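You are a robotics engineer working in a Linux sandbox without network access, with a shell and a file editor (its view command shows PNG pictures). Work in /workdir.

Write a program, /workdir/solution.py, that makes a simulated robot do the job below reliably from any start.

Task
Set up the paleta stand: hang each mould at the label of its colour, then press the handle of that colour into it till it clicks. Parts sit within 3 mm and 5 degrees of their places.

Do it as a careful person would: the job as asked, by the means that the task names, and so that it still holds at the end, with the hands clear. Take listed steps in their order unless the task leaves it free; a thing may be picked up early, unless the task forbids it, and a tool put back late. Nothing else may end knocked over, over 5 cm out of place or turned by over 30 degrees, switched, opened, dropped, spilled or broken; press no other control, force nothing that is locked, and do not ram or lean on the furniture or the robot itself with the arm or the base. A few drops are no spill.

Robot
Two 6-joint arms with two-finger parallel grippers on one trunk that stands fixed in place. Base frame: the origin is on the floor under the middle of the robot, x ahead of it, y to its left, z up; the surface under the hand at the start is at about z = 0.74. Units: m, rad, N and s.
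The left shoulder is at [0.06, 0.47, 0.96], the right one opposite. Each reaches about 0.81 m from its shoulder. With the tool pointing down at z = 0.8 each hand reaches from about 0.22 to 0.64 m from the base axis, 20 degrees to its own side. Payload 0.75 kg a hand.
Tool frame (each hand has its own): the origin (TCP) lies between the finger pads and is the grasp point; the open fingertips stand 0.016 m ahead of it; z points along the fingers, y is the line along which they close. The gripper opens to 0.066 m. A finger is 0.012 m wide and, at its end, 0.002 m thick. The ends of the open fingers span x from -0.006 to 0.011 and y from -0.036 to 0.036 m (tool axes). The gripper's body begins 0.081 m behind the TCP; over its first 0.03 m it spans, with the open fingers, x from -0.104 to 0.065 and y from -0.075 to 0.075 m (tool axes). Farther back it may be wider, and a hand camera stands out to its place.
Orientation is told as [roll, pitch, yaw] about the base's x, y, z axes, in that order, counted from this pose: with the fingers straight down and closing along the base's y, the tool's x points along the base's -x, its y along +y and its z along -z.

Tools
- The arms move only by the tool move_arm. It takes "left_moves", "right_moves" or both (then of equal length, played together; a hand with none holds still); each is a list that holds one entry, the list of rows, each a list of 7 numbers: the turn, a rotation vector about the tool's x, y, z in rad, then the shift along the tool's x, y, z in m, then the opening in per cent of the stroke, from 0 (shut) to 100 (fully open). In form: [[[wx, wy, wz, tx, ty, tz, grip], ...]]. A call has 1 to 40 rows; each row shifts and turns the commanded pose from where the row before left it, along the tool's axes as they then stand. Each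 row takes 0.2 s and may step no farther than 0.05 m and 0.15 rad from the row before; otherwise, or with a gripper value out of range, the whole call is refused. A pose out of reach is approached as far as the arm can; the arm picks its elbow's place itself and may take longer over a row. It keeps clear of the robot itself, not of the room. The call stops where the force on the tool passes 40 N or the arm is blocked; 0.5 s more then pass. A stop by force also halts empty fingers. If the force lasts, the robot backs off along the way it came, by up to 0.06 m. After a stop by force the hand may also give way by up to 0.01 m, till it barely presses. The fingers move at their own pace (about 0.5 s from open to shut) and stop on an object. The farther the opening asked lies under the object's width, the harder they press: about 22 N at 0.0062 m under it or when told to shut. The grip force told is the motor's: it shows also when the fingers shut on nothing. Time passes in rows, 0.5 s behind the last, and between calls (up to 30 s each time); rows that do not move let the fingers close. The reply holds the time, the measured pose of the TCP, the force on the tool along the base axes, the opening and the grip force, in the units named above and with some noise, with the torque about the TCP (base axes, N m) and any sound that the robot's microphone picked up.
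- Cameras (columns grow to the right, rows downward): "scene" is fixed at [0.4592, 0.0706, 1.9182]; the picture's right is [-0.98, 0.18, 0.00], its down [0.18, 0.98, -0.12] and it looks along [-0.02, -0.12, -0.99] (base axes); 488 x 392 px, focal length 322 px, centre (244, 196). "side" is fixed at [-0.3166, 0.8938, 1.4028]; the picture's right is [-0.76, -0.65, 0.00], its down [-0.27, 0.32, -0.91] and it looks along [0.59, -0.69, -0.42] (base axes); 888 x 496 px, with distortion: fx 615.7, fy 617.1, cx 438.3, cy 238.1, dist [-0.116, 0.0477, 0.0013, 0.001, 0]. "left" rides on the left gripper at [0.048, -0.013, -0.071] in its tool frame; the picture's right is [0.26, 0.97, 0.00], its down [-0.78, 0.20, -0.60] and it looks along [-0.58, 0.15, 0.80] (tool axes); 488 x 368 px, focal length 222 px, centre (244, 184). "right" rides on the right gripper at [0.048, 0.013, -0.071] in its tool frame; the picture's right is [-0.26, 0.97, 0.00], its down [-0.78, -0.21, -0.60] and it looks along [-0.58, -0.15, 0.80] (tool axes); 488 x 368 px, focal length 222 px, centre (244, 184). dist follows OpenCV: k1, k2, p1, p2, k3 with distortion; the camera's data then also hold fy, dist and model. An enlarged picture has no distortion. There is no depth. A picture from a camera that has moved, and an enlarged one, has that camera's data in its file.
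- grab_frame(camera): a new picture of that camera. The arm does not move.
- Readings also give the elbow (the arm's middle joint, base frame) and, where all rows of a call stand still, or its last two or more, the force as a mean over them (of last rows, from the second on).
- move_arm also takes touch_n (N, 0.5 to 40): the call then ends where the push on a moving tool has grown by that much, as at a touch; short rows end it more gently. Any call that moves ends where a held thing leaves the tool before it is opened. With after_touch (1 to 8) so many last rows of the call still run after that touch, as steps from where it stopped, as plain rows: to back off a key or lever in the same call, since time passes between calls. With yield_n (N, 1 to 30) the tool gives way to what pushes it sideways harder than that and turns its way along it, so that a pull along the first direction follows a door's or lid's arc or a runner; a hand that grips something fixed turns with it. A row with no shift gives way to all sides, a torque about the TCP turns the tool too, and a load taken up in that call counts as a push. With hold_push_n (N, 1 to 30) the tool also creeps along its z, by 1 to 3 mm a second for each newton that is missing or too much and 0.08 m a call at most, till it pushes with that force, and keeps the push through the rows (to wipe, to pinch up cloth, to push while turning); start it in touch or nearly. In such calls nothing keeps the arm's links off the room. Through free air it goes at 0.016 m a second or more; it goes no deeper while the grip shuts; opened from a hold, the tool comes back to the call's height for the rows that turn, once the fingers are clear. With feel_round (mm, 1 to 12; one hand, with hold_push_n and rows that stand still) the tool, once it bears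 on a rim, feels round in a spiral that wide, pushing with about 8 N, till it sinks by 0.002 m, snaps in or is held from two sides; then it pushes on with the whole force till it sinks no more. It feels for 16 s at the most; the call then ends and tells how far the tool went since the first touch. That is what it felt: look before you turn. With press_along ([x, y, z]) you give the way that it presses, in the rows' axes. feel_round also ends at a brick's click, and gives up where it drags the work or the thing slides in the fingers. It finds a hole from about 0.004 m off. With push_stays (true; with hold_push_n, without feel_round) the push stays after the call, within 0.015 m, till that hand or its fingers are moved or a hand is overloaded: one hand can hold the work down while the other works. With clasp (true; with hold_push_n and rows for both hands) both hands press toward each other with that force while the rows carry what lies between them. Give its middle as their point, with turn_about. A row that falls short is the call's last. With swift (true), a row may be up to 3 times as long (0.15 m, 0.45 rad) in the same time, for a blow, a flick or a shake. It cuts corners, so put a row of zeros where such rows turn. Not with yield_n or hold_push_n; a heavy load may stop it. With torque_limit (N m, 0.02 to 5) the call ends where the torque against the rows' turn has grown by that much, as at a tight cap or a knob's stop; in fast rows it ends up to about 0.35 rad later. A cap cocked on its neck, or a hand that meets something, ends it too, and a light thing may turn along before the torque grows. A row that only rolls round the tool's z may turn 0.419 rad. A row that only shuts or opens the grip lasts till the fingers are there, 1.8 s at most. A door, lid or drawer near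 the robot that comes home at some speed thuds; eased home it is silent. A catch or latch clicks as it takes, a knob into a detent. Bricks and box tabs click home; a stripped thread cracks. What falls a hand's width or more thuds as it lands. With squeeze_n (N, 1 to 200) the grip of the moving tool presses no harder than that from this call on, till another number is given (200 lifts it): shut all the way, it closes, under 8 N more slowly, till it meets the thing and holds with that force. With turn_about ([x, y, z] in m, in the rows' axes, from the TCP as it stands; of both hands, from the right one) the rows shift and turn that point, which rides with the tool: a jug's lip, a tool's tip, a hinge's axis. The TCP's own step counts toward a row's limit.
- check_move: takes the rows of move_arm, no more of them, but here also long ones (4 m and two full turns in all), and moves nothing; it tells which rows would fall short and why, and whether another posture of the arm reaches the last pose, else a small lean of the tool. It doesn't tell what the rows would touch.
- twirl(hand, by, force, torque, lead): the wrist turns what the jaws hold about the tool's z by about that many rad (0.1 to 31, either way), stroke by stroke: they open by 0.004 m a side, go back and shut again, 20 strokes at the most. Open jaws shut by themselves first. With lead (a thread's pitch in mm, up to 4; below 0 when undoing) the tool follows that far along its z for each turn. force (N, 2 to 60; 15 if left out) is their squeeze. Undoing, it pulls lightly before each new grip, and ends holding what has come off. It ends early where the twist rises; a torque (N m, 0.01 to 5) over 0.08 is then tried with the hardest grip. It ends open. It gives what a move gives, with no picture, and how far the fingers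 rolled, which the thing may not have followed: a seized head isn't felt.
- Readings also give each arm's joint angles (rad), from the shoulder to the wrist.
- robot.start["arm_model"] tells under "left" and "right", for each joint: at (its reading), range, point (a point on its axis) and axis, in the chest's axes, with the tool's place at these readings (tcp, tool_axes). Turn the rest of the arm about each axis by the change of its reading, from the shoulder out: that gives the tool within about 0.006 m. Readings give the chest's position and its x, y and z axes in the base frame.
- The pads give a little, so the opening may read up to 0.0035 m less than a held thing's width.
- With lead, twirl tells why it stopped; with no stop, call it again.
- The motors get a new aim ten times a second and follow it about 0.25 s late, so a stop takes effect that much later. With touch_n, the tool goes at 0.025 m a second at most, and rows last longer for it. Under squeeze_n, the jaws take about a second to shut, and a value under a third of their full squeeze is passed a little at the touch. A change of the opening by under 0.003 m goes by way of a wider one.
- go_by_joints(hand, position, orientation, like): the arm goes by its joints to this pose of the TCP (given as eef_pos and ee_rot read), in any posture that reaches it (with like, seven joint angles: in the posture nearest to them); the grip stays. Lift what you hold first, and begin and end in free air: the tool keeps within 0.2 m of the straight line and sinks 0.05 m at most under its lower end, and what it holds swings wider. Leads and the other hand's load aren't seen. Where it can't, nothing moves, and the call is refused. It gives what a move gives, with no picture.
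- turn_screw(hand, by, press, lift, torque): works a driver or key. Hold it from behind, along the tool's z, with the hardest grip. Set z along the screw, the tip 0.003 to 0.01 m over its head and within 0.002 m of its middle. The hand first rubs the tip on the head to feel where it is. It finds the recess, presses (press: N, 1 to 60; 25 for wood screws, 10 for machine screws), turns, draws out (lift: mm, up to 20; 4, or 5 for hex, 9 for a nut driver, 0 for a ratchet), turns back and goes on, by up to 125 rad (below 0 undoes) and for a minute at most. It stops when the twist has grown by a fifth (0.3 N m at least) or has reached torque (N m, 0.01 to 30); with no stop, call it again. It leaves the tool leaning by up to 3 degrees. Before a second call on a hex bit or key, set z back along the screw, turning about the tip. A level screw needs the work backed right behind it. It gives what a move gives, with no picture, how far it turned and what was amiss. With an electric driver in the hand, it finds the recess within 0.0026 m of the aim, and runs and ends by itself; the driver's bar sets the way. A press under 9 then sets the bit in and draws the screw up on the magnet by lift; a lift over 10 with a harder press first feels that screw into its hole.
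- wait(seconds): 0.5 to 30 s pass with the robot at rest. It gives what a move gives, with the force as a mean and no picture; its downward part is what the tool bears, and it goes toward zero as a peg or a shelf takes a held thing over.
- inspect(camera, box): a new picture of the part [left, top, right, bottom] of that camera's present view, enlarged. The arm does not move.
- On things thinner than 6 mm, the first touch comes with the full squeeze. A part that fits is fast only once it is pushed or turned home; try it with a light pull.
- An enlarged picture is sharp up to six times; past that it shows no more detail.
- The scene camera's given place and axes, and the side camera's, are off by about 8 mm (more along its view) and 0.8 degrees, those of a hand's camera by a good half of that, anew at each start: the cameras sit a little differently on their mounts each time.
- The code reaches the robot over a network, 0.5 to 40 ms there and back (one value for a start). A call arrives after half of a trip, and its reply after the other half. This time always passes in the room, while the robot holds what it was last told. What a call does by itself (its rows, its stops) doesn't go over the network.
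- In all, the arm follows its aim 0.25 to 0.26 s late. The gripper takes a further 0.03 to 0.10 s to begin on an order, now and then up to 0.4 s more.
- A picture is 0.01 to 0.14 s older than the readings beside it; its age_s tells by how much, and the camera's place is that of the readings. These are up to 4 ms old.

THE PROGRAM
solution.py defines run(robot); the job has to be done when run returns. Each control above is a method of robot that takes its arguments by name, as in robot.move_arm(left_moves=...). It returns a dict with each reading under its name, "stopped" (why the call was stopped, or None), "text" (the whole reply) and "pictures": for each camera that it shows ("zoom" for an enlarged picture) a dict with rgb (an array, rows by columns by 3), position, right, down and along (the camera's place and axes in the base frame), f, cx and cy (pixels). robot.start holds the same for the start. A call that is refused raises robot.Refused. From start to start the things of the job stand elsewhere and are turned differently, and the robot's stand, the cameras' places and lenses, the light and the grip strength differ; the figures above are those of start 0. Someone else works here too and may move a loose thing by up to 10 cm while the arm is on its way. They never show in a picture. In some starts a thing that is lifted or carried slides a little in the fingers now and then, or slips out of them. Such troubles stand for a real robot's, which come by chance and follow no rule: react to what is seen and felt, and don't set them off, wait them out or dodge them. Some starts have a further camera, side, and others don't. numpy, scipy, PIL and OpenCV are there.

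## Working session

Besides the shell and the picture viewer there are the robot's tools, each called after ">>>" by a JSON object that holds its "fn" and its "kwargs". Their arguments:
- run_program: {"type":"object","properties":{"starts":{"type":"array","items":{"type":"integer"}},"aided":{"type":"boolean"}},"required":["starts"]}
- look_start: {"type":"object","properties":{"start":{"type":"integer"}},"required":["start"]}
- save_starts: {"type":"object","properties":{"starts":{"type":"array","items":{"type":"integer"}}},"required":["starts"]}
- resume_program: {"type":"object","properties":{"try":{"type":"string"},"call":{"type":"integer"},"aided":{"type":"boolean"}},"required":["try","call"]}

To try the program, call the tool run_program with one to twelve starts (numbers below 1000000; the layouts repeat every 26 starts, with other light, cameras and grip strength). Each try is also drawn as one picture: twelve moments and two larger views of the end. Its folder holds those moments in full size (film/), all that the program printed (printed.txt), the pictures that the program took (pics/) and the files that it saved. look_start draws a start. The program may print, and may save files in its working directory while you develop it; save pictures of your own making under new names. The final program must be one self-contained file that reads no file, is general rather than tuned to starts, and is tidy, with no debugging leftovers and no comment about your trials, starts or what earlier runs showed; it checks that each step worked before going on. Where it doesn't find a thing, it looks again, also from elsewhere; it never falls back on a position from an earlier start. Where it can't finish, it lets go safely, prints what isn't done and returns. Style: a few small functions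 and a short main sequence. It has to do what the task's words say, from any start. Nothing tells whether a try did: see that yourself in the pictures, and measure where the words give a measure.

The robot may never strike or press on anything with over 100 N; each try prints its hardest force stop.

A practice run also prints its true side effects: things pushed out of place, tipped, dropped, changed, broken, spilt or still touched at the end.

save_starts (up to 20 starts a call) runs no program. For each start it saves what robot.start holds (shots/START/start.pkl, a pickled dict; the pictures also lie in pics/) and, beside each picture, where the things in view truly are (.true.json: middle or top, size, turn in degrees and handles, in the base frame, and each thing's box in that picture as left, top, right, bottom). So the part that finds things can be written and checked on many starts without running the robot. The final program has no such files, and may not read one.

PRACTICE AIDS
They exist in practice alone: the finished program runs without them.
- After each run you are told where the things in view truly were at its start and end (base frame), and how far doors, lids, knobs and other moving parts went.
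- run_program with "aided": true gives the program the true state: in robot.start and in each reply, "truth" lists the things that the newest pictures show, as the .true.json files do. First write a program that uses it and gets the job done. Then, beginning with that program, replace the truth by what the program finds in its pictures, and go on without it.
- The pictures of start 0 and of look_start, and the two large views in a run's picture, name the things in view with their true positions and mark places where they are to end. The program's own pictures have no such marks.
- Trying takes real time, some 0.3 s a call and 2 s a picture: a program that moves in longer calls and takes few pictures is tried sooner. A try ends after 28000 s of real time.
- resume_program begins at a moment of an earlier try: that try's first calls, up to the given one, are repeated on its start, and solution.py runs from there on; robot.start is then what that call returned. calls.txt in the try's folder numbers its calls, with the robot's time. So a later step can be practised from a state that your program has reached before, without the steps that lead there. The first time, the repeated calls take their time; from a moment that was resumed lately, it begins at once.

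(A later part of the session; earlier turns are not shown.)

>>> {"fn": "run_program", "kwargs": {"starts": [1014,1015,1016,1017,1018,1019,1020,1021,1022,1023,1024,1025]}}

```text
start 1014: the program ran to its end; ended at 501 s after 414 calls; force stops 0; side effects: none; picture: runs/040_start1014/film.png
truly, at the start (base frame, m): paleta stand middle [0.503, -0.073, 0.779], turned -107.0 degrees; green paleta mould middle [0.528, 0.238, 0.765], turned -73.0 degrees; pink paleta mould middle [0.486, 0.376, 0.765], turned -73.0 degrees; yellow paleta mould middle [0.55, 0.169, 0.765], turned -73.0 degrees; white paleta mould middle [0.507, 0.307, 0.765], turned -73.0 degrees; green paleta handle middle [0.367, -0.535, 0.758], turned 112.0 degrees; pink paleta handle middle [0.652, -0.406, 0.758], turned -71.0 degrees; yellow paleta handle middle [0.405, -0.293, 0.758], turned -31.0 degrees; white paleta handle middle [0.521, -0.351, 0.816], turned -85.0 degrees; mould board middle [0.518, 0.273, 0.748], turned -73.0 degrees; handle holder middle [0.485, -0.4, 0.78], turned -85.0 degrees
truly, at the end (base frame, m): paleta stand middle [0.503, -0.073, 0.779], turned -107.0 degrees; green paleta mould middle [0.534, 0.027, 0.796], turned 73.0 degrees; pink paleta mould middle [0.513, -0.041, 0.796], turned 73.0 degrees; yellow paleta mould middle [0.492, -0.106, 0.796], turned 73.0 degrees; white paleta mould middle [0.472, -0.173, 0.796], turned 73.0 degrees; green paleta handle middle [0.534, 0.027, 0.831], turned -107.0 degrees; pink paleta handle middle [0.513, -0.041, 0.831], turned -107.0 degrees; yellow paleta handle middle [0.492, -0.106, 0.831], turned 73.0 degrees; white paleta handle middle [0.472, -0.173, 0.831], turned -107.0 degrees

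start 1015: the program ran to its end; ended at 432 s after 374 calls; force stops 0; side effects: none; picture: runs/040_start1015/film.png
truly, at the start (base frame, m): paleta stand middle [0.49, -0.039, 0.779], turned -78.0 degrees; green paleta mould middle [0.464, 0.244, 0.765], turned -92.0 degrees; pink paleta mould middle [0.47, 0.388, 0.765], turned -92.0 degrees; yellow paleta mould middle [0.461, 0.173, 0.765], turned -92.0 degrees; white paleta mould middle [0.467, 0.316, 0.765], turned -92.0 degrees; green paleta handle middle [0.375, -0.425, 0.796], turned 113.0 degrees; pink paleta handle middle [0.585, -0.328, 0.758], turned -34.0 degrees; yellow paleta handle middle [0.324, -0.287, 0.758], turned 9.0 degrees; white paleta handle middle [0.494, -0.306, 0.816], turned -88.0 degrees; handle holder middle [0.456, -0.352, 0.78], turned -88.0 degrees; mould board middle [0.465, 0.28, 0.748], turned -92.0 degrees
truly, at the end (base frame, m): paleta stand middle [0.49, -0.039, 0.779], turned -78.0 degrees; green paleta mould middle [0.467, 0.064, 0.796], turned 102.0 degrees; pink paleta mould middle [0.484, -0.004, 0.796], turned 102.0 degrees; yellow paleta mould middle [0.499, -0.073, 0.796], turned 103.0 degrees; white paleta mould middle [0.512, -0.142, 0.796], turned 102.0 degrees; green paleta handle middle [0.467, 0.064, 0.831], turned 103.0 degrees; pink paleta handle middle [0.484, -0.004, 0.831], turned -77.0 degrees; yellow paleta handle middle [0.499, -0.073, 0.831], turned -77.0 degrees; white paleta handle middle [0.512, -0.142, 0.831], turned 102.0 degrees

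start 1016: the program ran to its end; ended at 468 s after 390 calls; force stops 0; side effects: none; picture: runs/040_start1016/film.png
truly, at the start (base frame, m): paleta stand middle [0.448, 0.0, 0.779], turned -90.0 degrees; green paleta mould middle [0.386, 0.3, 0.765], turned -107.0 degrees; pink paleta mould middle [0.429, 0.437, 0.765], turned -107.0 degrees; yellow paleta mould middle [0.364, 0.231, 0.765], turned -107.0 degrees; white paleta mould middle [0.408, 0.369, 0.765], turned -107.0 degrees; green paleta handle middle [0.281, -0.268, 0.754], turned -93.0 degrees; pink paleta handle middle [0.438, -0.345, 0.816], turned -90.0 degrees; yellow paleta handle middle [0.4, -0.206, 0.762], turned 161.0 degrees; white paleta handle middle [0.539, -0.187, 0.758], turned 44.0 degrees; handle holder middle [0.398, -0.3, 0.78], turned -90.0 degrees; mould board middle [0.397, 0.334, 0.748], turned -107.0 degrees; paleta leaflet middle [0.672, -0.035, 0.873], turned -82.0 degrees
truly, at the end (base frame, m): paleta stand middle [0.448, 0.0, 0.779], turned -90.0 degrees; green paleta mould middle [0.448, 0.104, 0.796], turned 90.0 degrees; pink paleta mould middle [0.447, 0.036, 0.796], turned 90.0 degrees; yellow paleta mould middle [0.448, -0.035, 0.796], turned 91.0 degrees; white paleta mould middle [0.449, -0.104, 0.796], turned 90.0 degrees; green paleta handle middle [0.448, 0.104, 0.831], turned -90.0 degrees; pink paleta handle middle [0.447, 0.036, 0.831], turned 89.0 degrees; yellow paleta handle middle [0.448, -0.035, 0.831], turned 91.0 degrees; white paleta handle middle [0.449, -0.104, 0.831], turned 90.0 degrees

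start 1017: the program ran to its end; ended at 486 s after 439 calls; force stops 0; side effects: none; picture: runs/040_start1017/film.png
truly, at the start (base frame, m): paleta stand middle [0.498, -0.004, 0.779], turned -96.0 degrees; green paleta mould middle [0.443, 0.296, 0.765], turned -87.0 degrees; pink paleta mould middle [0.435, 0.439, 0.765], turned -87.0 degrees; yellow paleta mould middle [0.447, 0.224, 0.765], turned -87.0 degrees; white paleta mould middle [0.439, 0.367, 0.765], turned -87.0 degrees; green paleta handle middle [0.302, -0.436, 0.758], turned 140.0 degrees; pink paleta handle middle [0.611, -0.359, 0.758], turned -120.0 degrees; yellow paleta handle middle [0.37, -0.252, 0.816], turned -79.0 degrees; white paleta handle middle [0.531, -0.249, 0.758], turned -140.0 degrees; handle holder middle [0.418, -0.289, 0.78], turned -79.0 degrees; mould board middle [0.441, 0.331, 0.748], turned -87.0 degrees; paleta leaflet middle [0.718, -0.012, 0.873], turned -78.0 degrees
truly, at the end (base frame, m): paleta stand middle [0.499, -0.004, 0.779], turned -96.0 degrees; green paleta mould middle [0.51, 0.1, 0.796], turned 84.0 degrees; pink paleta mould middle [0.502, 0.031, 0.796], turned 85.0 degrees; yellow paleta mould middle [0.495, -0.038, 0.796], turned 84.0 degrees; white paleta mould middle [0.489, -0.108, 0.796], turned 85.0 degrees; green paleta handle middle [0.51, 0.1, 0.831], turned -96.0 degrees; pink paleta handle middle [0.502, 0.031, 0.831], turned 85.0 degrees; yellow paleta handle middle [0.495, -0.038, 0.831], turned 84.0 degrees; white paleta handle middle [0.489, -0.108, 0.831], turned 84.0 degrees
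the white mould is not seen in the hand
the white mould is not seen in the hand
the white mould is not seen in the hand

start 1018: the program ran to its end; ended at 616 s after 512 calls; force stops 0; side effects: none; picture: runs/040_start1018/film.png
truly, at the start (base frame, m): paleta stand middle [0.559, 0.007, 0.779], turned -77.0 degrees; green paleta mould middle [0.501, 0.29, 0.765], turned -89.0 degrees; pink paleta mould middle [0.498, 0.434, 0.765], turned -89.0 degrees; yellow paleta mould middle [0.502, 0.218, 0.765], turned -89.0 degrees; white paleta mould middle [0.499, 0.362, 0.765], turned -89.0 degrees; green paleta handle middle [0.453, -0.32, 0.816], turned -90.0 degrees; pink paleta handle middle [0.631, -0.275, 0.758], turned -83.0 degrees; yellow paleta handle middle [0.475, -0.144, 0.758], turned -70.0 degrees; white paleta handle middle [0.628, -0.214, 0.758], turned 133.0 degrees; handle holder middle [0.493, -0.275, 0.78], turned -90.0 degrees; mould board middle [0.5, 0.326, 0.748], turned -89.0 degrees; paleta leaflet middle [0.784, -0.035, 0.873], turned -95.0 degrees
truly, at the end (base frame, m): paleta stand middle [0.559, 0.007, 0.779], turned -77.0 degrees; green paleta mould middle [0.537, 0.109, 0.796], turned 102.0 degrees; pink paleta mould middle [0.553, 0.041, 0.796], turned 103.0 degrees; yellow paleta mould middle [0.568, -0.026, 0.796], turned 102.0 degrees; white paleta mould middle [0.583, -0.095, 0.796], turned 103.0 degrees; green paleta handle middle [0.537, 0.109, 0.831], turned 102.0 degrees; pink paleta handle middle [0.553, 0.041, 0.831], turned 103.0 degrees; yellow paleta handle middle [0.568, -0.026, 0.831], turned -78.0 degrees; white paleta handle middle [0.583, -0.095, 0.831], turned 102.0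 degrees
the right arm was stopped: stopped in row 9 (right hand): the held thing left the tool; the commanded pose is now the measured one

start 1019: the program ran to its end; ended at 381 s after 327 calls; force stops 0; side effects: none; picture: runs/040_start1019/film.png
truly, at the start (base frame, m): paleta stand middle [0.419, -0.099, 0.779], turned -87.0 degrees; green paleta mould middle [0.44, 0.195, 0.765], turned -96.0 degrees; pink paleta mould middle [0.456, 0.338, 0.765], turned -96.0 degrees; yellow paleta mould middle [0.433, 0.123, 0.765], turned -96.0 degrees; white paleta mould middle [0.448, 0.267, 0.765], turned -96.0 degrees; green paleta handle middle [0.314, -0.453, 0.816], turned -108.0 degrees; pink paleta handle middle [0.523, -0.473, 0.758], turned -4.0 degrees; yellow paleta handle middle [0.282, -0.306, 0.758], turned -175.0 degrees; white paleta handle middle [0.412, -0.331, 0.797], turned 163.0 degrees; mould board middle [0.444, 0.231, 0.748], turned -96.0 degrees; handle holder middle [0.366, -0.422, 0.78], turned -108.0 degrees; paleta leaflet middle [0.679, -0.105, 0.873], turned -98.0 degrees
truly, at the end (base frame, m): paleta stand middle [0.419, -0.099, 0.779], turned -87.0 degrees; green paleta mould middle [0.413, 0.007, 0.796], turned 93.0 degrees; pink paleta mould middle [0.418, -0.063, 0.796], turned 93.0 degrees; yellow paleta mould middle [0.421, -0.134, 0.796], turned 93.0 degrees; white paleta mould middle [0.425, -0.204, 0.796], turned 94.0 degrees; green paleta handle middle [0.413, 0.007, 0.831], turned 93.0 degrees; pink paleta handle middle [0.418, -0.063, 0.831], turned 93.0 degrees; yellow paleta handle middle [0.421, -0.134, 0.831], turned 93.0 degrees; white paleta handle middle [0.425, -0.204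, 0.831], turned -86.0 degrees; handle holder middle [0.366, -0.423, 0.78], turned -108.0 degrees

start 1020: the program ran to its end; ended at 456 s after 405 calls; force stops 0; side effects: none; picture: runs/040_start1020/film.png
truly, at the start (base frame, m): paleta stand middle [0.51, -0.043, 0.779], turned 105.0 degrees; green paleta mould middle [0.449, 0.24, 0.765], turned -88.0 degrees; pink paleta mould middle [0.443, 0.384, 0.765], turned -88.0 degrees; yellow paleta mould middle [0.451, 0.168, 0.765], turned -88.0 degrees; white paleta mould middle [0.446, 0.312, 0.765], turned -88.0 degrees; green paleta handle middle [0.387, -0.422, 0.816], turned -76.0 degrees; pink paleta handle middle [0.548, -0.407, 0.756], turned 76.0 degrees; yellow paleta handle middle [0.365, -0.334, 0.816], turned -76.0 degrees; white paleta handle middle [0.613, -0.307, 0.758], turned 61.0 degrees; handle holder middle [0.414, -0.368, 0.78], turned -76.0 degrees; mould board middle [0.447, 0.276, 0.748], turned -88.0 degrees; paleta leaflet middle [0.734, -0.022, 0.873], turned -92.0 degrees
truly, at the end (base frame, m): paleta stand middle [0.51, -0.043, 0.779], turned 105.0 degrees; green paleta mould middle [0.537, -0.146, 0.796], turned 106.0 degrees; pink paleta mould middle [0.518, -0.077, 0.796], turned 105.0 degrees; yellow paleta mould middle [0.502, -0.01, 0.796], turned 105.0 degrees; white paleta mould middle [0.485, 0.058, 0.796], turned 105.0 degrees; green paleta handle middle [0.537, -0.146, 0.831], turned -75.0 degrees; pink paleta handle middle [0.518, -0.077, 0.831], turned -75.0 degrees; yellow paleta handle middle [0.502, -0.01, 0.831], turned 105.0 degrees; white paleta handle middle [0.485, 0.058, 0.831], turned -75.0 degrees; handle holder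 middle [0.414, -0.368, 0.78], turned -76.0 degrees

start 1021: the program ran to its end; ended at 542 s after 516 calls; force stops 0; side effects: none; picture: runs/040_start1021/film.png
truly, at the start (base frame, m): paleta stand middle [0.403, -0.06, 0.779], turned -82.0 degrees; green paleta mould middle [0.369, 0.252, 0.765], turned -80.0 degrees; pink paleta mould middle [0.345, 0.394, 0.765], turned -80.0 degrees; yellow paleta mould middle [0.381, 0.181, 0.765], turned -80.0 degrees; white paleta mould middle [0.357, 0.323, 0.765], turned -80.0 degrees; green paleta handle middle [0.296, -0.504, 0.758], turned -23.0 degrees; pink paleta handle middle [0.399, -0.497, 0.758], turned -112.0 degrees; yellow paleta handle middle [0.258, -0.305, 0.758], turned -102.0 degrees; white paleta handle middle [0.452, -0.3, 0.816], turned -91.0 degrees; mould board middle [0.363, 0.288, 0.748], turned -80.0 degrees; handle holder middle [0.411, -0.344, 0.78], turned -91.0 degrees; paleta leaflet middle [0.672, -0.057, 0.873], turned -100.0 degrees
truly, at the end (base frame, m): paleta stand middle [0.403, -0.06, 0.779], turned -82.0 degrees; green paleta mould middle [0.389, 0.044, 0.796], turned 98.0 degrees; pink paleta mould middle [0.398, -0.026, 0.796], turned 98.0 degrees; yellow paleta mould middle [0.409, -0.094, 0.796], turned 98.0 degrees; white paleta mould middle [0.418, -0.164, 0.796], turned 98.0 degrees; green paleta handle middle [0.389, 0.044, 0.831], turned -82.0 degrees; pink paleta handle middle [0.398, -0.026, 0.831], turned 97.0 degrees; yellow paleta handle middle [0.409, -0.094, 0.831], turned -82.0 degrees; white paleta handle middle [0.418, -0.164, 0.831], turned -82.0 degrees
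the yellow handle has slid in the fingers
the yellow handle is not where it was
the right arm finds no free way

start 1022: the program ran to its end; ended at 524 s after 452 calls; force stops 0; side effects: none; picture: runs/040_start1022/film.png
truly, at the start (base frame, m): paleta stand middle [0.495, -0.048, 0.779], turned -73.0 degrees; green paleta mould middle [0.466, 0.252, 0.765], turned -95.0 degrees; pink paleta mould middle [0.48, 0.396, 0.765], turned -95.0 degrees; yellow paleta mould middle [0.46, 0.181, 0.765], turned -95.0 degrees; white paleta mould middle [0.473, 0.324, 0.765], turned -95.0 degrees; green paleta handle middle [0.347, -0.451, 0.764], turned -128.0 degrees; pink paleta handle middle [0.607, -0.436, 0.758], turned 120.0 degrees; yellow paleta handle middle [0.564, -0.245, 0.756], turned 63.0 degrees; white paleta handle middle [0.57, -0.365, 0.758], turned -21.0 degrees; handle holder middle [0.446, -0.355, 0.78], turned -102.0 degrees; mould board middle [0.47, 0.288, 0.748], turned -95.0 degrees; paleta leaflet middle [0.719, -0.024, 0.873], turned -92.0 degrees
truly, at the end (base frame, m): paleta stand middle [0.495, -0.048, 0.779], turned -73.0 degrees; green paleta mould middle [0.465, 0.054, 0.796], turned 107.0 degrees; pink paleta mould middle [0.485, -0.013, 0.796], turned 107.0 degrees; yellow paleta mould middle [0.505, -0.08, 0.796], turned 107.0 degrees; white paleta mould middle [0.525, -0.148, 0.796], turned 108.0 degrees; green paleta handle middle [0.465, 0.054, 0.831], turned -73.0 degrees; pink paleta handle middle [0.485, -0.013, 0.831], turned 107.0 degrees; yellow paleta handle middle [0.505, -0.08, 0.831], turned 107.0 degrees; white paleta handle middle [0.525, -0.148, 0.831], turned 108.0 degrees

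start 1023: the program ran to its end; ended at 525 s after 454 calls; force stops 0; side effects: none; picture: runs/040_start1023/film.png
truly, at the start (base frame, m): paleta stand middle [0.473, -0.056, 0.779], turned -116.0 degrees; green paleta mould middle [0.454, 0.246, 0.765], turned -84.0 degrees; pink paleta mould middle [0.44, 0.389, 0.765], turned -84.0 degrees; yellow paleta mould middle [0.461, 0.174, 0.765], turned -84.0 degrees; white paleta mould middle [0.447, 0.317, 0.765], turned -84.0 degrees; green paleta handle middle [0.358, -0.485, 0.758], turned 121.0 degrees; pink paleta handle middle [0.541, -0.332, 0.753], turned -128.0 degrees; yellow paleta handle middle [0.325, -0.307, 0.763], turned -161.0 degrees; white paleta handle middle [0.462, -0.289, 0.816], turned -90.0 degrees; handle holder middle [0.422, -0.334, 0.78], turned -90.0 degrees; mould board middle [0.45, 0.282, 0.748], turned -84.0 degrees; paleta leaflet middle [0.724, -0.008, 0.873], turned -93.0 degrees
truly, at the end (base frame, m): paleta stand middle [0.473, -0.056, 0.779], turned -116.0 degrees; green paleta mould middle [0.52, 0.037, 0.796], turned 63.0 degrees; pink paleta mould middle [0.49, -0.024, 0.796], turned 64.0 degrees; yellow paleta mould middle [0.457, -0.088, 0.796], turned 64.0 degrees; white paleta mould middle [0.427, -0.15, 0.796], turned -116.0 degrees; green paleta handle middle [0.52, 0.037, 0.831], turned -117.0 degrees; pink paleta handle middle [0.49, -0.024, 0.831], turned 63.0 degrees; yellow paleta handle middle [0.457, -0.088, 0.831], turned -116.0 degrees; white paleta handle middle [0.427, -0.15, 0.831], turned -116.0 degrees
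the left arm was stopped: stopped in row 1 (left hand): the held thing left the tool; the commanded pose is now the measured one
something holds the right hand back

start 1024: the program ran to its end; ended at 545 s after 464 calls; force stops 0; side effects: none; picture: runs/040_start1024/film.png
truly, at the start (base frame, m): paleta stand middle [0.584, -0.136, 0.779], turned -84.0 degrees; green paleta mould middle [0.498, 0.144, 0.765], turned -90.0 degrees; pink paleta mould middle [0.498, 0.288, 0.765], turned -90.0 degrees; yellow paleta mould middle [0.498, 0.072, 0.765], turned -90.0 degrees; white paleta mould middle [0.498, 0.216, 0.765], turned -90.0 degrees; green paleta handle middle [0.415, -0.483, 0.807], turned 82.0 degrees; pink paleta handle middle [0.707, -0.479, 0.758], turned 27.0 degrees; yellow paleta handle middle [0.449, -0.3, 0.758], turned -119.0 degrees; white paleta handle middle [0.618, -0.424, 0.756], turned 85.0 degrees; mould board middle [0.498, 0.18, 0.748], turned -90.0 degrees; handle holder middle [0.49, -0.453, 0.78], turned -94.0 degrees
truly, at the end (base frame, m): paleta stand middle [0.584, -0.136, 0.779], turned -84.0 degrees; green paleta mould middle [0.573, -0.03, 0.796], turned 96.0 degrees; pink paleta mould middle [0.581, -0.101, 0.796], turned 96.0 degrees; yellow paleta mould middle [0.589, -0.171, 0.796], turned 96.0 degrees; white paleta mould middle [0.596, -0.239, 0.796], turned 96.0 degrees; green paleta handle middle [0.573, -0.03, 0.831], turned -83.0 degrees; pink paleta handle middle [0.581, -0.101, 0.831], turned 96.0 degrees; yellow paleta handle middle [0.589, -0.171, 0.831], turned 96.0 degrees; white paleta handle middle [0.596, -0.239, 0.831], turned -84.0 degrees
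the fingers missed the pink handle

start 1025: the program ran to its end; ended at 515 s after 444 calls; force stops 0; side effects: none; picture: runs/040_start1025/film.png
truly, at the start (base frame, m): paleta stand middle [0.419, -0.058, 0.779], turned -86.0 degrees; green paleta mould middle [0.428, 0.251, 0.765], turned -95.0 degrees; pink paleta mould middle [0.441, 0.394, 0.765], turned -95.0 degrees; yellow paleta mould middle [0.421, 0.179, 0.765], turned -95.0 degrees; white paleta mould middle [0.434, 0.322, 0.765], turned -95.0 degrees; green paleta handle middle [0.24, -0.233, 0.771], turned -154.0 degrees; pink paleta handle middle [0.506, -0.365, 0.756], turned 128.0 degrees; yellow paleta handle middle [0.258, -0.165, 0.758], turned 71.0 degrees; white paleta handle middle [0.506, -0.279, 0.756], turned -75.0 degrees; handle holder middle [0.385, -0.332, 0.78], turned -92.0 degrees; mould board middle [0.431, 0.287, 0.748], turned -95.0 degrees
truly, at the end (base frame, m): paleta stand middle [0.419, -0.058, 0.779], turned -86.0 degrees; green paleta mould middle [0.412, 0.048, 0.796], turned 94.0 degrees; pink paleta mould middle [0.417, -0.023, 0.796], turned 93.0 degrees; yellow paleta mould middle [0.421, -0.092, 0.796], turned 94.0 degrees; white paleta mould middle [0.427, -0.162, 0.796], turned 94.0 degrees; green paleta handle middle [0.412, 0.048, 0.831], turned 94.0 degrees; pink paleta handle middle [0.417, -0.023, 0.831], turned 93.0 degrees; yellow paleta handle middle [0.421, -0.092, 0.831], turned -86.0 degrees; white paleta handle middle [0.427, -0.162, 0.831], turned 94.0 degrees
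```

```bash
cd /workdir; cmp solution.py dev/final_candidate_1.py && echo same; ls runs | grep ^040; ls runs/040_start1018; for s in 1017 1018 1021 1023 1024; do echo == $s; cat runs/040_start$s/printed.txt; done
```

```text
same
040_start1014
040_start1015
040_start1016
040_start1017
040_start1018
040_start1019
040_start1020
040_start1021
040_start1022
040_start1023
040_start1024
040_start1025
calls.txt
film
film.png
pics
printed.txt
solution.py
== 1017
the white mould is not seen in the hand
the white mould is not seen in the hand
the white mould is not seen in the hand
== 1018
the right arm was stopped: stopped in row 9 (right hand): the held thing left the tool; the commanded pose is now the measured one
== 1021
the yellow handle has slid in the fingers
the yellow handle is not where it was
the right arm finds no free way
== 1023
the left arm was stopped: stopped in row 1 (left hand): the held thing left the tool; the commanded pose is now the measured one
something holds the right hand back
== 1024
the fingers missed the pink handle
```

View /workdir/runs/040_start1018/film.png

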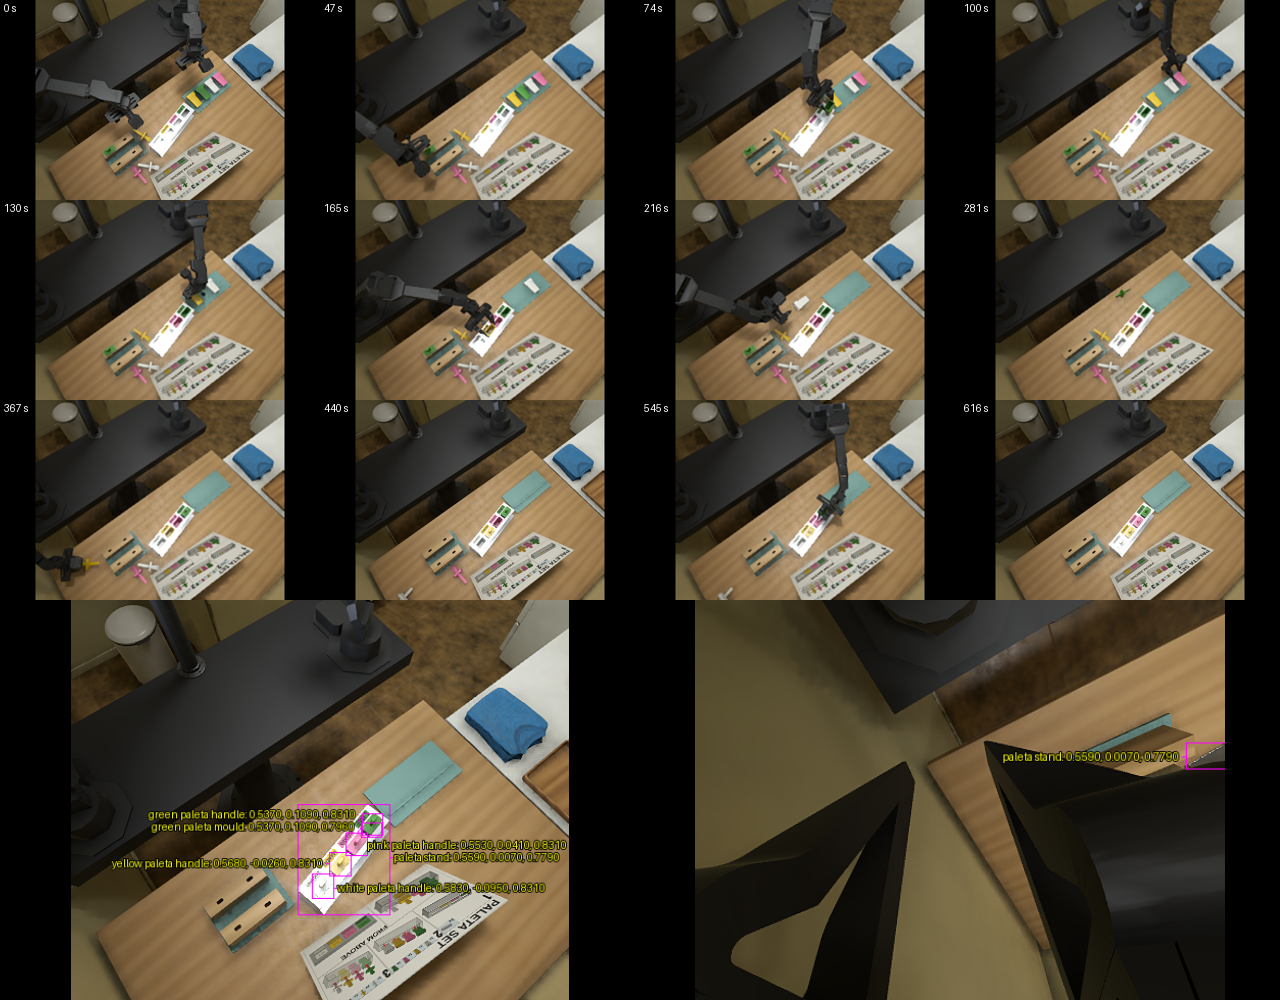

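>>> {"fn": "run_program", "kwargs": {"starts": [1026,1027,1028,1029,1030,1031,1032,1033,1034,1035,1036,1037]}}

```text
start 1026: the program ran to its end; ended at 799 s after 797 calls; force stops 0; side effects: none; picture: runs/041_start1026/film.png
truly, at the start (base frame, m): paleta stand middle [0.553, 0.013, 0.779], turned -86.0 degrees; green paleta mould middle [0.495, 0.3, 0.765], turned -93.0 degrees; pink paleta mould middle [0.502, 0.444, 0.765], turned -93.0 degrees; yellow paleta mould middle [0.492, 0.228, 0.765], turned -93.0 degrees; white paleta mould middle [0.498, 0.372, 0.765], turned -93.0 degrees; green paleta handle middle [0.383, -0.277, 0.758], turned -159.0 degrees; pink paleta handle middle [0.513, -0.449, 0.758], turned -59.0 degrees; yellow paleta handle middle [0.329, -0.203, 0.756], turned -31.0 degrees; white paleta handle middle [0.586, -0.251, 0.816], turned -106.0 degrees; mould board middle [0.497, 0.336, 0.748], turned -93.0 degrees; handle holder middle [0.535, -0.284, 0.78], turned -106.0 degrees
truly, at the end (base frame, m): paleta stand middle [0.553, 0.013, 0.779], turned -86.0 degrees; green paleta mould middle [0.544, 0.118, 0.796], turned 94.0 degrees; pink paleta mould middle [0.551, 0.049, 0.796], turned 94.0 degrees; yellow paleta mould middle [0.555, -0.021, 0.796], turned 95.0 degrees; white paleta mould middle [0.561, -0.091, 0.796], turned 95.0 degrees; green paleta handle middle [0.421, 0.05, 0.758], turned -122.0 degrees; pink paleta handle middle [0.551, 0.049, 0.831], turned -85.0 degrees; yellow paleta handle middle [0.555, -0.021, 0.831], turned -85.0 degrees; white paleta handle middle [0.561, -0.091, 0.831], turned -85.0 degrees
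the left arm was stopped: stopped in row 3 (left hand): the held thing left the tool; the commanded pose is now the measured one
the right arm was stopped: stopped in row 3 (right hand): the held thing left the tool; the commanded pose is now the measured one
the right arm was stopped: stopped in row 7 (right hand): the held thing left the tool; the commanded pose is now the measured one
something is in the left hand's way
something is in the left hand's way
something is in the left hand's way
something is in the left hand's way
something is in the left hand's way
something is in the left hand's way
the yellow handle is not where it was
something is in the left hand's way
something is in the left hand's way
something is in the left hand's way
something is in the left hand's way
something is in the left hand's way
something is in the left hand's way
something is in the left hand's way
something is in the left hand's way
something is in the left hand's way
something is in the left hand's way
not done: the green handle is not in its place

start 1027: the program ran to its end; ended at 451 s after 396 calls; force stops 0; side effects: none; picture: runs/041_start1027/film.png
truly, at the start (base frame, m): paleta stand middle [0.551, -0.01, 0.779], turned 92.0 degrees; green paleta mould middle [0.481, 0.3, 0.765], turned -95.0 degrees; pink paleta mould middle [0.492, 0.443, 0.765], turned -95.0 degrees; yellow paleta mould middle [0.475, 0.228, 0.765], turned -95.0 degrees; white paleta mould middle [0.486, 0.371, 0.765], turned -95.0 degrees; green paleta handle middle [0.388, -0.477, 0.758], turned 146.0 degrees; pink paleta handle middle [0.564, -0.449, 0.758], turned 84.0 degrees; yellow paleta handle middle [0.362, -0.374, 0.758], turned 167.0 degrees; white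 paleta handle middle [0.516, -0.25, 0.816], turned -93.0 degrees; mould board middle [0.484, 0.335, 0.748], turned -95.0 degrees; handle holder middle [0.474, -0.293, 0.78], turned -93.0 degrees
truly, at the end (base frame, m): paleta stand middle [0.551, -0.01, 0.779], turned 92.0 degrees; green paleta mould middle [0.556, -0.114, 0.796], turned 93.0 degrees; pink paleta mould middle [0.553, -0.044, 0.796], turned 93.0 degrees; yellow paleta mould middle [0.55, 0.025, 0.796], turned 92.0 degrees; white paleta mould middle [0.547, 0.095, 0.796], turned 92.0 degrees; green paleta handle middle [0.556, -0.114, 0.831], turned -87.0 degrees; pink paleta handle middle [0.553, -0.044, 0.831], turned 93.0 degrees; yellow paleta handle middle [0.55, 0.025, 0.831], turned -87.0 degrees; white paleta handle middle [0.547, 0.095, 0.831], turned -88.0 degrees

start 1028: the program ran to its end; ended at 560 s after 500 calls; force stops 0; side effects: none; picture: runs/041_start1028/film.png
truly, at the start (base frame, m): paleta stand middle [0.529, -0.142, 0.779], turned -85.0 degrees; green paleta mould middle [0.517, 0.142, 0.765], turned -92.0 degrees; pink paleta mould middle [0.522, 0.286, 0.765], turned -92.0 degrees; yellow paleta mould middle [0.515, 0.07, 0.765], turned -92.0 degrees; white paleta mould middle [0.52, 0.214, 0.765], turned -92.0 degrees; green paleta handle middle [0.517, -0.571, 0.796], turned -160.0 degrees; pink paleta handle middle [0.603, -0.455, 0.753], turned -121.0 degrees; yellow paleta handle middle [0.378, -0.425, 0.796], turned -59.0 degrees; white paleta handle middle [0.552, -0.352, 0.758], turned 4.0 degrees; mould board middle [0.519, 0.178, 0.748], turned -92.0 degrees; handle holder middle [0.486, -0.471, 0.78], turned -65.0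 degrees
truly, at the end (base frame, m): paleta stand middle [0.529, -0.141, 0.779], turned -85.0 degrees; green paleta mould middle [0.52, -0.036, 0.796], turned 96.0 degrees; pink paleta mould middle [0.526, -0.106, 0.796], turned 96.0 degrees; yellow paleta mould middle [0.533, -0.176, 0.796], turned 95.0 degrees; white paleta mould middle [0.54, -0.246, 0.796], turned 96.0 degrees; green paleta handle middle [0.52, -0.036, 0.831], turned -83.0 degrees; pink paleta handle middle [0.526, -0.106, 0.831], turned 96.0 degrees; yellow paleta handle middle [0.533, -0.176, 0.831], turned 95.0 degrees; white paleta handle middle [0.54, -0.246, 0.831], turned 96.0 degrees
something is in the left hand's way
the white handle has slid in the fingers

start 1029: the program ran to its end; ended at 404 s after 395 calls; force stops 0; side effects: none; picture: runs/041_start1029/film.png
truly, at the start (base frame, m): paleta stand middle [0.408, -0.116, 0.779], turned -115.0 degrees; green paleta mould middle [0.418, 0.196, 0.765], turned -91.0 degrees; pink paleta mould middle [0.421, 0.339, 0.765], turned -91.0 degrees; yellow paleta mould middle [0.417, 0.124, 0.765], turned -91.0 degrees; white paleta mould middle [0.419, 0.268, 0.765], turned -91.0 degrees; green paleta handle middle [0.338, -0.47, 0.816], turned -93.0 degrees; pink paleta handle middle [0.498, -0.454, 0.756], turned -114.0 degrees; yellow paleta handle middle [0.343, -0.381, 0.816], turned -93.0 degrees; white paleta handle middle [0.546, -0.305, 0.758], turned -18.0 degrees; mould board middle [0.419, 0.232, 0.748], turned -91.0 degrees; handle holder middle [0.38, -0.428, 0.78], turned -93.0 degrees; paleta leaflet middle [0.66, -0.061, 0.873], turned -87.0 degrees
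truly, at the end (base frame, m): paleta stand middle [0.408, -0.116, 0.779], turned -115.0 degrees; green paleta mould middle [0.453, -0.021, 0.796], turned 65.0 degrees; pink paleta mould middle [0.422, -0.083, 0.796], turned 65.0 degrees; yellow paleta mould middle [0.394, -0.147, 0.796], turned 66.0 degrees; white paleta mould middle [0.364, -0.211, 0.796], turned 65.0 degrees; green paleta handle middle [0.453, -0.021, 0.831], turned 65.0 degrees; pink paleta handle middle [0.422, -0.083, 0.831], turned 65.0 degrees; yellow paleta handle middle [0.394, -0.147, 0.831], turned -114.0 degrees; white paleta handle middle [0.364, -0.211, 0.831], turned 65.0 degrees; handle holder middle [0.38, -0.428, 0.78], turned -93.0 degrees

start 1030: the program ran to its end; ended at 512 s after 434 calls; force stops 0; side effects: none; picture: runs/041_start1030/film.png
truly, at the start (base frame, m): paleta stand middle [0.546, -0.157, 0.779], turned -88.0 degrees; green paleta mould middle [0.486, 0.142, 0.765], turned -95.0 degrees; pink paleta mould middle [0.498, 0.285, 0.765], turned -95.0 degrees; yellow paleta mould middle [0.48, 0.07, 0.765], turned -95.0 degrees; white paleta mould middle [0.492, 0.213, 0.765], turned -95.0 degrees; green paleta handle middle [0.434, -0.485, 0.816], turned -87.0 degrees; pink paleta handle middle [0.619, -0.517, 0.758], turned 172.0 degrees; yellow paleta handle middle [0.462, -0.281, 0.757], turned 112.0 degrees; white paleta handle middle [0.624, -0.426, 0.753], turned -72.0 degrees; mould board middle [0.489, 0.178, 0.748], turned -95.0 degrees; handle holder middle [0.471, -0.438, 0.78], turned -87.0 degrees
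truly, at the end (base frame, m): paleta stand middle [0.546, -0.157, 0.779], turned -88.0 degrees; green paleta mould middle [0.543, -0.052, 0.796], turned 91.0 degrees; pink paleta mould middle [0.546, -0.121, 0.796], turned 92.0 degrees; yellow paleta mould middle [0.548, -0.191, 0.796], turned 92.0 degrees; white paleta mould middle [0.55, -0.261, 0.796], turned 92.0 degrees; green paleta handle middle [0.543, -0.052, 0.831], turned 91.0 degrees; pink paleta handle middle [0.546, -0.121, 0.831], turned -88.0 degrees; yellow paleta handle middle [0.548, -0.191, 0.831], turned 92.0 degrees; white paleta handle middle [0.55, -0.261, 0.831], turned -88.0 degrees

start 1031: the program ran to its end; ended at 490 s after 413 calls; force stops 0; side effects: none; picture: runs/041_start1031/film.png
truly, at the start (base frame, m): paleta stand middle [0.439, 0.003, 0.779], turned -95.0 degrees; green paleta mould middle [0.405, 0.295, 0.765], turned -91.0 degrees; pink paleta mould middle [0.409, 0.439, 0.765], turned -91.0 degrees; yellow paleta mould middle [0.404, 0.223, 0.765], turned -91.0 degrees; white paleta mould middle [0.407, 0.367, 0.765], turned -91.0 degrees; green paleta handle middle [0.472, -0.574, 0.758], turned -146.0 degrees; pink paleta handle middle [0.555, -0.297, 0.758], turned -24.0 degrees; yellow paleta handle middle [0.331, -0.18, 0.758], turned -152.0 degrees; white paleta handle middle [0.493, -0.283, 0.758], turned -23.0 degrees; handle holder middle [0.375, -0.293, 0.78], turned -79.0 degrees; mould board middle [0.406, 0.331, 0.748], turned -91.0 degrees; paleta leaflet middle [0.672, -0.024, 0.873], turned -104.0 degrees
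truly, at the end (base frame, m): paleta stand middle [0.439, 0.003, 0.779], turned -95.0 degrees; green paleta mould middle [0.448, 0.108, 0.796], turned 85.0 degrees; pink paleta mould middle [0.443, 0.038, 0.796], turned 85.0 degrees; yellow paleta mould middle [0.437, -0.031, 0.796], turned 86.0 degrees; white paleta mould middle [0.431, -0.101, 0.796], turned 86.0 degrees; green paleta handle middle [0.448, 0.108, 0.831], turned -95.0 degrees; pink paleta handle middle [0.443, 0.038, 0.831], turned -94.0 degrees; yellow paleta handle middle [0.437, -0.031, 0.831], turned 86.0 degrees; white paleta handle middle [0.431, -0.101, 0.831], turned 85.0 degrees
the right arm was stopped: stopped in row 1 (right hand): the held thing left the tool; the commanded pose is now the measured one

start 1032: the program ran to its end; ended at 709 s after 607 calls; force stops 0; side effects: none; picture: runs/041_start1032/film.png
truly, at the start (base frame, m): paleta stand middle [0.383, -0.163, 0.779], turned -64.0 degrees; green paleta mould middle [0.379, 0.14, 0.765], turned -68.0 degrees; pink paleta mould middle [0.325, 0.274, 0.765], turned -68.0 degrees; yellow paleta mould middle [0.406, 0.073, 0.765], turned -68.0 degrees; white paleta mould middle [0.352, 0.207, 0.765], turned -68.0 degrees; green paleta handle middle [0.291, -0.515, 0.816], turned -95.0 degrees; pink paleta handle middle [0.457, -0.55, 0.756], turned -8.0 degrees; yellow paleta handle middle [0.299, -0.426, 0.816], turned -95.0 degrees; white paleta handle middle [0.449, -0.455, 0.756], turned 136.0 degrees; mould board middle [0.366, 0.174, 0.748], turned -68.0 degrees; handle holder middle [0.335, -0.474, 0.78], turned -95.0 degrees; paleta leaflet middle [0.637, -0.164, 0.873], turned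 -90.0 degrees
truly, at the end (base frame, m): paleta stand middle [0.383, -0.163, 0.779], turned -64.0 degrees; green paleta mould middle [0.337, -0.069, 0.796], turned 116.0 degrees; pink paleta mould middle [0.368, -0.132, 0.796], turned 116.0 degrees; yellow paleta mould middle [0.399, -0.194, 0.796], turned 117.0 degrees; white paleta mould middle [0.429, -0.257, 0.796], turned 116.0 degrees; green paleta handle middle [0.337, -0.069, 0.831], turned 116.0 degrees; pink paleta handle middle [0.368, -0.132, 0.831], turned -64.0 degrees; yellow paleta handle middle [0.399, -0.194, 0.831], turned -63.0 degrees; white paleta handle middle [0.429, -0.257, 0.831], turned 116.0 degrees; handle holder middle [0.335, -0.474, 0.78], turned -95.0 degrees; folded blue t-shirt middle [0.393, 0.548, 0.771], turned -89.0 degrees; folded blue t-shirt middle [0.397, 0.541, 0.75], turned -91.0 degrees

start 1033: the program ran to its end; ended at 464 s after 419 calls; force stops 0; side effects: none; picture: runs/041_start1033/film.png
truly, at the start (base frame, m): paleta stand middle [0.45, 0.013, 0.779], turned -85.0 degrees; green paleta mould middle [0.387, 0.301, 0.765], turned -82.0 degrees; pink paleta mould middle [0.367, 0.444, 0.765], turned -82.0 degrees; yellow paleta mould middle [0.397, 0.23, 0.765], turned -82.0 degrees; white paleta mould middle [0.377, 0.373, 0.765], turned -82.0 degrees; green paleta handle middle [0.269, -0.323, 0.756], turned -131.0 degrees; pink paleta handle middle [0.415, -0.396, 0.796], turned -19.0 degrees; yellow paleta handle middle [0.297, -0.206, 0.796], turned 36.0 degrees; white paleta handle middle [0.496, -0.258, 0.756], turned -57.0 degrees; handle holder middle [0.379, -0.296, 0.78], turned -82.0 degrees; mould board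 middle [0.382, 0.337, 0.748], turned -82.0 degrees; paleta leaflet middle [0.679, 0.028, 0.873], turned -95.0 degrees
truly, at the end (base frame, m): paleta stand middle [0.45, 0.013, 0.779], turned -85.0 degrees; green paleta mould middle [0.441, 0.117, 0.796], turned 95.0 degrees; pink paleta mould middle [0.446, 0.049, 0.796], turned 95.0 degrees; yellow paleta mould middle [0.453, -0.021, 0.796], turned 95.0 degrees; white paleta mould middle [0.458, -0.091, 0.796], turned 95.0 degrees; green paleta handle middle [0.441, 0.117, 0.831], turned -85.0 degrees; pink paleta handle middle [0.446, 0.049, 0.831], turned 95.0 degrees; yellow paleta handle middle [0.453, -0.021, 0.831], turned -84.0 degrees; white paleta handle middle [0.458, -0.091, 0.831], turned -85.0 degrees
the yellow mould is not where it was
something is in the right hand's way

start 1034: the program ran to its end; ended at 488 s after 440 calls; force stops 0; side effects: none; picture: runs/041_start1034/film.png
truly, at the start (base frame, m): paleta stand middle [0.548, -0.041, 0.779], turned -93.0 degrees; green paleta mould middle [0.511, 0.25, 0.765], turned -87.0 degrees; pink paleta mould middle [0.503, 0.394, 0.765], turned -87.0 degrees; yellow paleta mould middle [0.514, 0.178, 0.765], turned -87.0 degrees; white paleta mould middle [0.507, 0.322, 0.765], turned -87.0 degrees; green paleta handle middle [0.442, -0.44, 0.796], turned 109.0 degrees; pink paleta handle middle [0.596, -0.455, 0.764], turned -83.0 degrees; yellow paleta handle middle [0.372, -0.364, 0.758], turned -16.0 degrees; white paleta handle middle [0.573, -0.211, 0.763], turned 168.0 degrees; handle holder middle [0.514, -0.355, 0.78], turned -85.0 degrees; mould board middle [0.509, 0.286, 0.748], turned -87.0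 degrees
truly, at the end (base frame, m): paleta stand middle [0.548, -0.04, 0.779], turned -93.0 degrees; green paleta mould middle [0.554, 0.065, 0.796], turned 87.0 degrees; pink paleta mould middle [0.55, -0.005, 0.796], turned 87.0 degrees; yellow paleta mould middle [0.547, -0.075, 0.796], turned 87.0 degrees; white paleta mould middle [0.544, -0.144, 0.796], turned 87.0 degrees; green paleta handle middle [0.554, 0.065, 0.831], turned -92.0 degrees; pink paleta handle middle [0.55, -0.005, 0.831], turned 87.0 degrees; yellow paleta handle middle [0.547, -0.075, 0.831], turned 88.0 degrees; white paleta handle middle [0.544, -0.144, 0.831], turned -93.0 degrees
the white handle is not where it was
the fingers missed the white handle
there is less room at the white handle than it seemed

start 1035: the program ran to its end; ended at 452 s after 405 calls; force stops 0; side effects: none; picture: runs/041_start1035/film.png
truly, at the start (base frame, m): paleta stand middle [0.443, -0.167, 0.779], turned -90.0 degrees; green paleta mould middle [0.43, 0.141, 0.765], turned -73.0 degrees; pink paleta mould middle [0.389, 0.279, 0.765], turned -73.0 degrees; yellow paleta mould middle [0.451, 0.072, 0.765], turned -73.0 degrees; white paleta mould middle [0.41, 0.21, 0.765], turned -73.0 degrees; green paleta handle middle [0.258, -0.412, 0.758], turned 28.0 degrees; pink paleta handle middle [0.438, -0.495, 0.816], turned -90.0 degrees; yellow paleta handle middle [0.391, -0.324, 0.77], turned 106.0 degrees; white paleta handle middle [0.525, -0.492, 0.758], turned -160.0 degrees; mould board middle [0.42, 0.176, 0.748], turned -73.0 degrees; paleta leaflet middle [0.669, -0.195, 0.873], turned -91.0 degrees; handle holder middle [0.398, -0.45, 0.78], turned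 -90.0 degrees
truly, at the end (base frame, m): paleta stand middle [0.443, -0.167, 0.779], turned -90.0 degrees; green paleta mould middle [0.443, -0.062, 0.796], turned 91.0 degrees; pink paleta mould middle [0.443, -0.133, 0.796], turned 91.0 degrees; yellow paleta mould middle [0.442, -0.202, 0.796], turned 90.0 degrees; white paleta mould middle [0.444, -0.272, 0.796], turned -89.0 degrees; green paleta handle middle [0.443, -0.062, 0.831], turned -89.0 degrees; pink paleta handle middle [0.443, -0.133, 0.831], turned -89.0 degrees; yellow paleta handle middle [0.442, -0.202, 0.831], turned 90.0 degrees; white paleta handle middle [0.444, -0.272, 0.831], turned -89.0 degrees; handle holder middle [0.398, -0.45, 0.78], turned -90.0 degrees
the white mould has slid in the fingers

start 1036: the program ran to its end; ended at 559 s after 503 calls; force stops 0; side effects: none; picture: runs/041_start1036/film.png
truly, at the start (base frame, m): paleta stand middle [0.378, -0.145, 0.779], turned -100.0 degrees; green paleta mould middle [0.351, 0.146, 0.765], turned -91.0 degrees; pink paleta mould middle [0.354, 0.29, 0.765], turned -91.0 degrees; yellow paleta mould middle [0.349, 0.074, 0.765], turned -91.0 degrees; white paleta mould middle [0.353, 0.218, 0.765], turned -91.0 degrees; green paleta handle middle [0.416, -0.598, 0.758], turned 66.0 degrees; pink paleta handle middle [0.5, -0.49, 0.758], turned 132.0 degrees; yellow paleta handle middle [0.285, -0.407, 0.816], turned -84.0 degrees; white paleta handle middle [0.474, -0.324, 0.758], turned 8.0 degrees; mould board middle [0.352, 0.182, 0.748], turned -91.0 degrees; handle holder middle [0.33, -0.448, 0.78], turned -84.0 degrees; paleta leaflet middle [0.631, -0.118, 0.873], turned -90.0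 degrees
truly, at the end (base frame, m): paleta stand middle [0.378, -0.145, 0.779], turned -100.0 degrees; green paleta mould middle [0.397, -0.041, 0.796], turned 80.0 degrees; pink paleta mould middle [0.385, -0.111, 0.796], turned 80.0 degrees; yellow paleta mould middle [0.372, -0.179, 0.796], turned -100.0 degrees; white paleta mould middle [0.36, -0.248, 0.796], turned -100.0 degrees; green paleta handle middle [0.397, -0.041, 0.831], turned -100.0 degrees; pink paleta handle middle [0.385, -0.111, 0.831], turned 81.0 degrees; yellow paleta handle middle [0.372, -0.179, 0.831], turned 80.0 degrees; white paleta handle middle [0.36, -0.248, 0.831], turned 80.0 degrees; handle holder middle [0.33, -0.448, 0.78], turned -84.0 degrees; folded blue t-shirt middle [0.393, 0.548, 0.771], turned -89.0 degrees; folded blue t-shirt middle [0.397, 0.541, 0.75], turned -91.0 degrees

start 1037: the program ran to its end; ended at 472 s after 403 calls; force stops 0; side effects: none; picture: runs/041_start1037/film.png
truly, at the start (base frame, m): paleta stand middle [0.444, -0.001, 0.779], turned -110.0 degrees; green paleta mould middle [0.411, 0.287, 0.765], turned -95.0 degrees; pink paleta mould middle [0.424, 0.431, 0.765], turned -95.0 degrees; yellow paleta mould middle [0.405, 0.215, 0.765], turned -95.0 degrees; white paleta mould middle [0.418, 0.359, 0.765], turned -95.0 degrees; green paleta handle middle [0.39, -0.471, 0.758], turned -173.0 degrees; pink paleta handle middle [0.579, -0.324, 0.758], turned -58.0 degrees; yellow paleta handle middle [0.383, -0.246, 0.81], turned -70.0 degrees; white paleta handle middle [0.523, -0.274, 0.758], turned 99.0 degrees; handle holder middle [0.38, -0.299, 0.78], turned -93.0 degrees; mould board middle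 [0.415, 0.323, 0.748], turned -95.0 degrees; paleta leaflet middle [0.68, 0.032, 0.873], turned -82.0 degrees
truly, at the end (base frame, m): paleta stand middle [0.444, -0.001, 0.779], turned -110.0 degrees; green paleta mould middle [0.479, 0.097, 0.796], turned 71.0 degrees; pink paleta mould middle [0.456, 0.031, 0.796], turned 70.0 degrees; yellow paleta mould middle [0.432, -0.034, 0.796], turned 70.0 degrees; white paleta mould middle [0.41, -0.1, 0.796], turned 70.0 degrees; green paleta handle middle [0.479, 0.097, 0.831], turned -109.0 degrees; pink paleta handle middle [0.456, 0.031, 0.831], turned -110.0 degrees; yellow paleta handle middle [0.432, -0.034, 0.831], turned -110.0 degrees; white paleta handle middle [0.41, -0.1, 0.831], turned 70.0 degrees
the white handle did not click
```

```bash
cd /workdir; ls runs/041_start1026/pics | wc -l; ls runs/041_start1026/pics | tail -5; head -c 600 runs/041_start1026/calls.txt; echo; tail -n 60 runs/041_start1026/calls.txt | cut -c1-170; grep -c snap runs/04[01]_*/calls.txt
```

```text
744
824_zoom.png
825_zoom.json
825_zoom.png
826_zoom.json
826_zoom.png
1 1.0 s go_by_joints
2 4.0 s move_arm
3 4.9 s go_by_joints
4 7.9 s move_arm
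5 7.9 s grab_frame
6 8.0 s inspect
7 8.1 s inspect
8 8.2 s inspect
9 8.3 s inspect
10 8.4 s inspect
11 8.4 s inspect
12 41.1 s move_arm
13 41.2 s grab_frame
14 44.5 s move_arm
15 47.5 s move_arm
16 47.5 s grab_frame
17 49.3 s move_arm
18 49.4 s grab_frame
19 54.1 s move_arm
20 59.2 s move_arm
21 59.2 s grab_frame
22 60.8 s move_arm
23 60.8 s grab_frame
24 61.9 s move_arm
25 62.8 s move_arm
26 62.8 s grab_frame
27 63.7 s move_arm
28 64.4 s move_arm
29 64.5 s grab_frame
30 66.2 s move_arm
31 67.3 s move_arm
32 67.3 s gra
738 738.2 s move_arm
739 738.2 s grab_frame
740 739.3 s move_arm
741 740.1 s move_arm
742 740.8 s move_arm
743 741.6 s move_arm
744 741.6 s grab_frame
745 742.6 s move_arm
746 743.5 s move_arm
747 744.2 s move_arm
748 745.0 s move_arm
749 745.0 s grab_frame
750 746.6 s move_arm
751 747.7 s move_arm
752 747.8 s grab_frame
753 752.4 s move_arm
754 752.4 s grab_frame
755 753.5 s move_arm
756 753.5 s grab_frame
757 754.5 s move_arm
758 755.5 s move_arm
759 755.5 s grab_frame
760 755.6 s inspect
761 755.7 s inspect
762 755.8 s inspect
763 755.8 s inspect
764 755.9 s inspect
765 756.0 s inspect
766 760.1 s grab_frame
767 761.1 s move_arm
768 761.1 s grab_frame
769 762.3 s move_arm
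770 762.4 s grab_frame
771 763.3 s move_arm
772 764.0 s move_arm
773 764.1 s grab_frame
774 764.1 s inspect
775 764.2 s inspect
776 764.3 s inspect
777 764.4 s inspect
778 764.5 s inspect
779 764.6 s inspect
780 769.2 s grab_frame
781 769.3 s inspect
782 769.4 s inspect
783 769.4 s inspect
784 769.5 s inspect
785 769.6 s inspect
786 769.7 s inspect
787 783.0 s move_arm
788 784.4 s move_arm
789 785.1 s move_arm
790 785.9 s move_arm
791 786.7 s move_arm
792 787.7 s move_arm
793 788.4 s move_arm
794 789.1 s move_arm
795 790.5 s move_arm
796 791.7 s move_arm
797 798.9 s move_arm
runs/040_start1014/calls.txt:0
runs/040_start1015/calls.txt:0
runs/040_start1016/calls.txt:0
runs/040_start1017/calls.txt:0
runs/040_start1018/calls.txt:0
runs/040_start1019/calls.txt:0
runs/040_start1020/calls.txt:0
runs/040_start1021/calls.txt:0
runs/040_start1022/calls.txt:0
runs/040_start1023/calls.txt:0
runs/040_start1024/calls.txt:0
runs/040_start1025/calls.txt:0
runs/041_start1026/calls.txt:0
runs/041_start1027/calls.txt:0
runs/041_start1028/calls.txt:0
runs/041_start1029/calls.txt:0
runs/041_start1030/calls.txt:0
runs/041_start1031/calls.txt:0
runs/041_start1032/calls.txt:0
runs/041_start1033/calls.txt:0
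runs/041_start1034/calls.txt:0
runs/041_start1035/calls.txt:0
runs/041_start1036/calls.txt:0
runs/041_start1037/calls.txt:0
```

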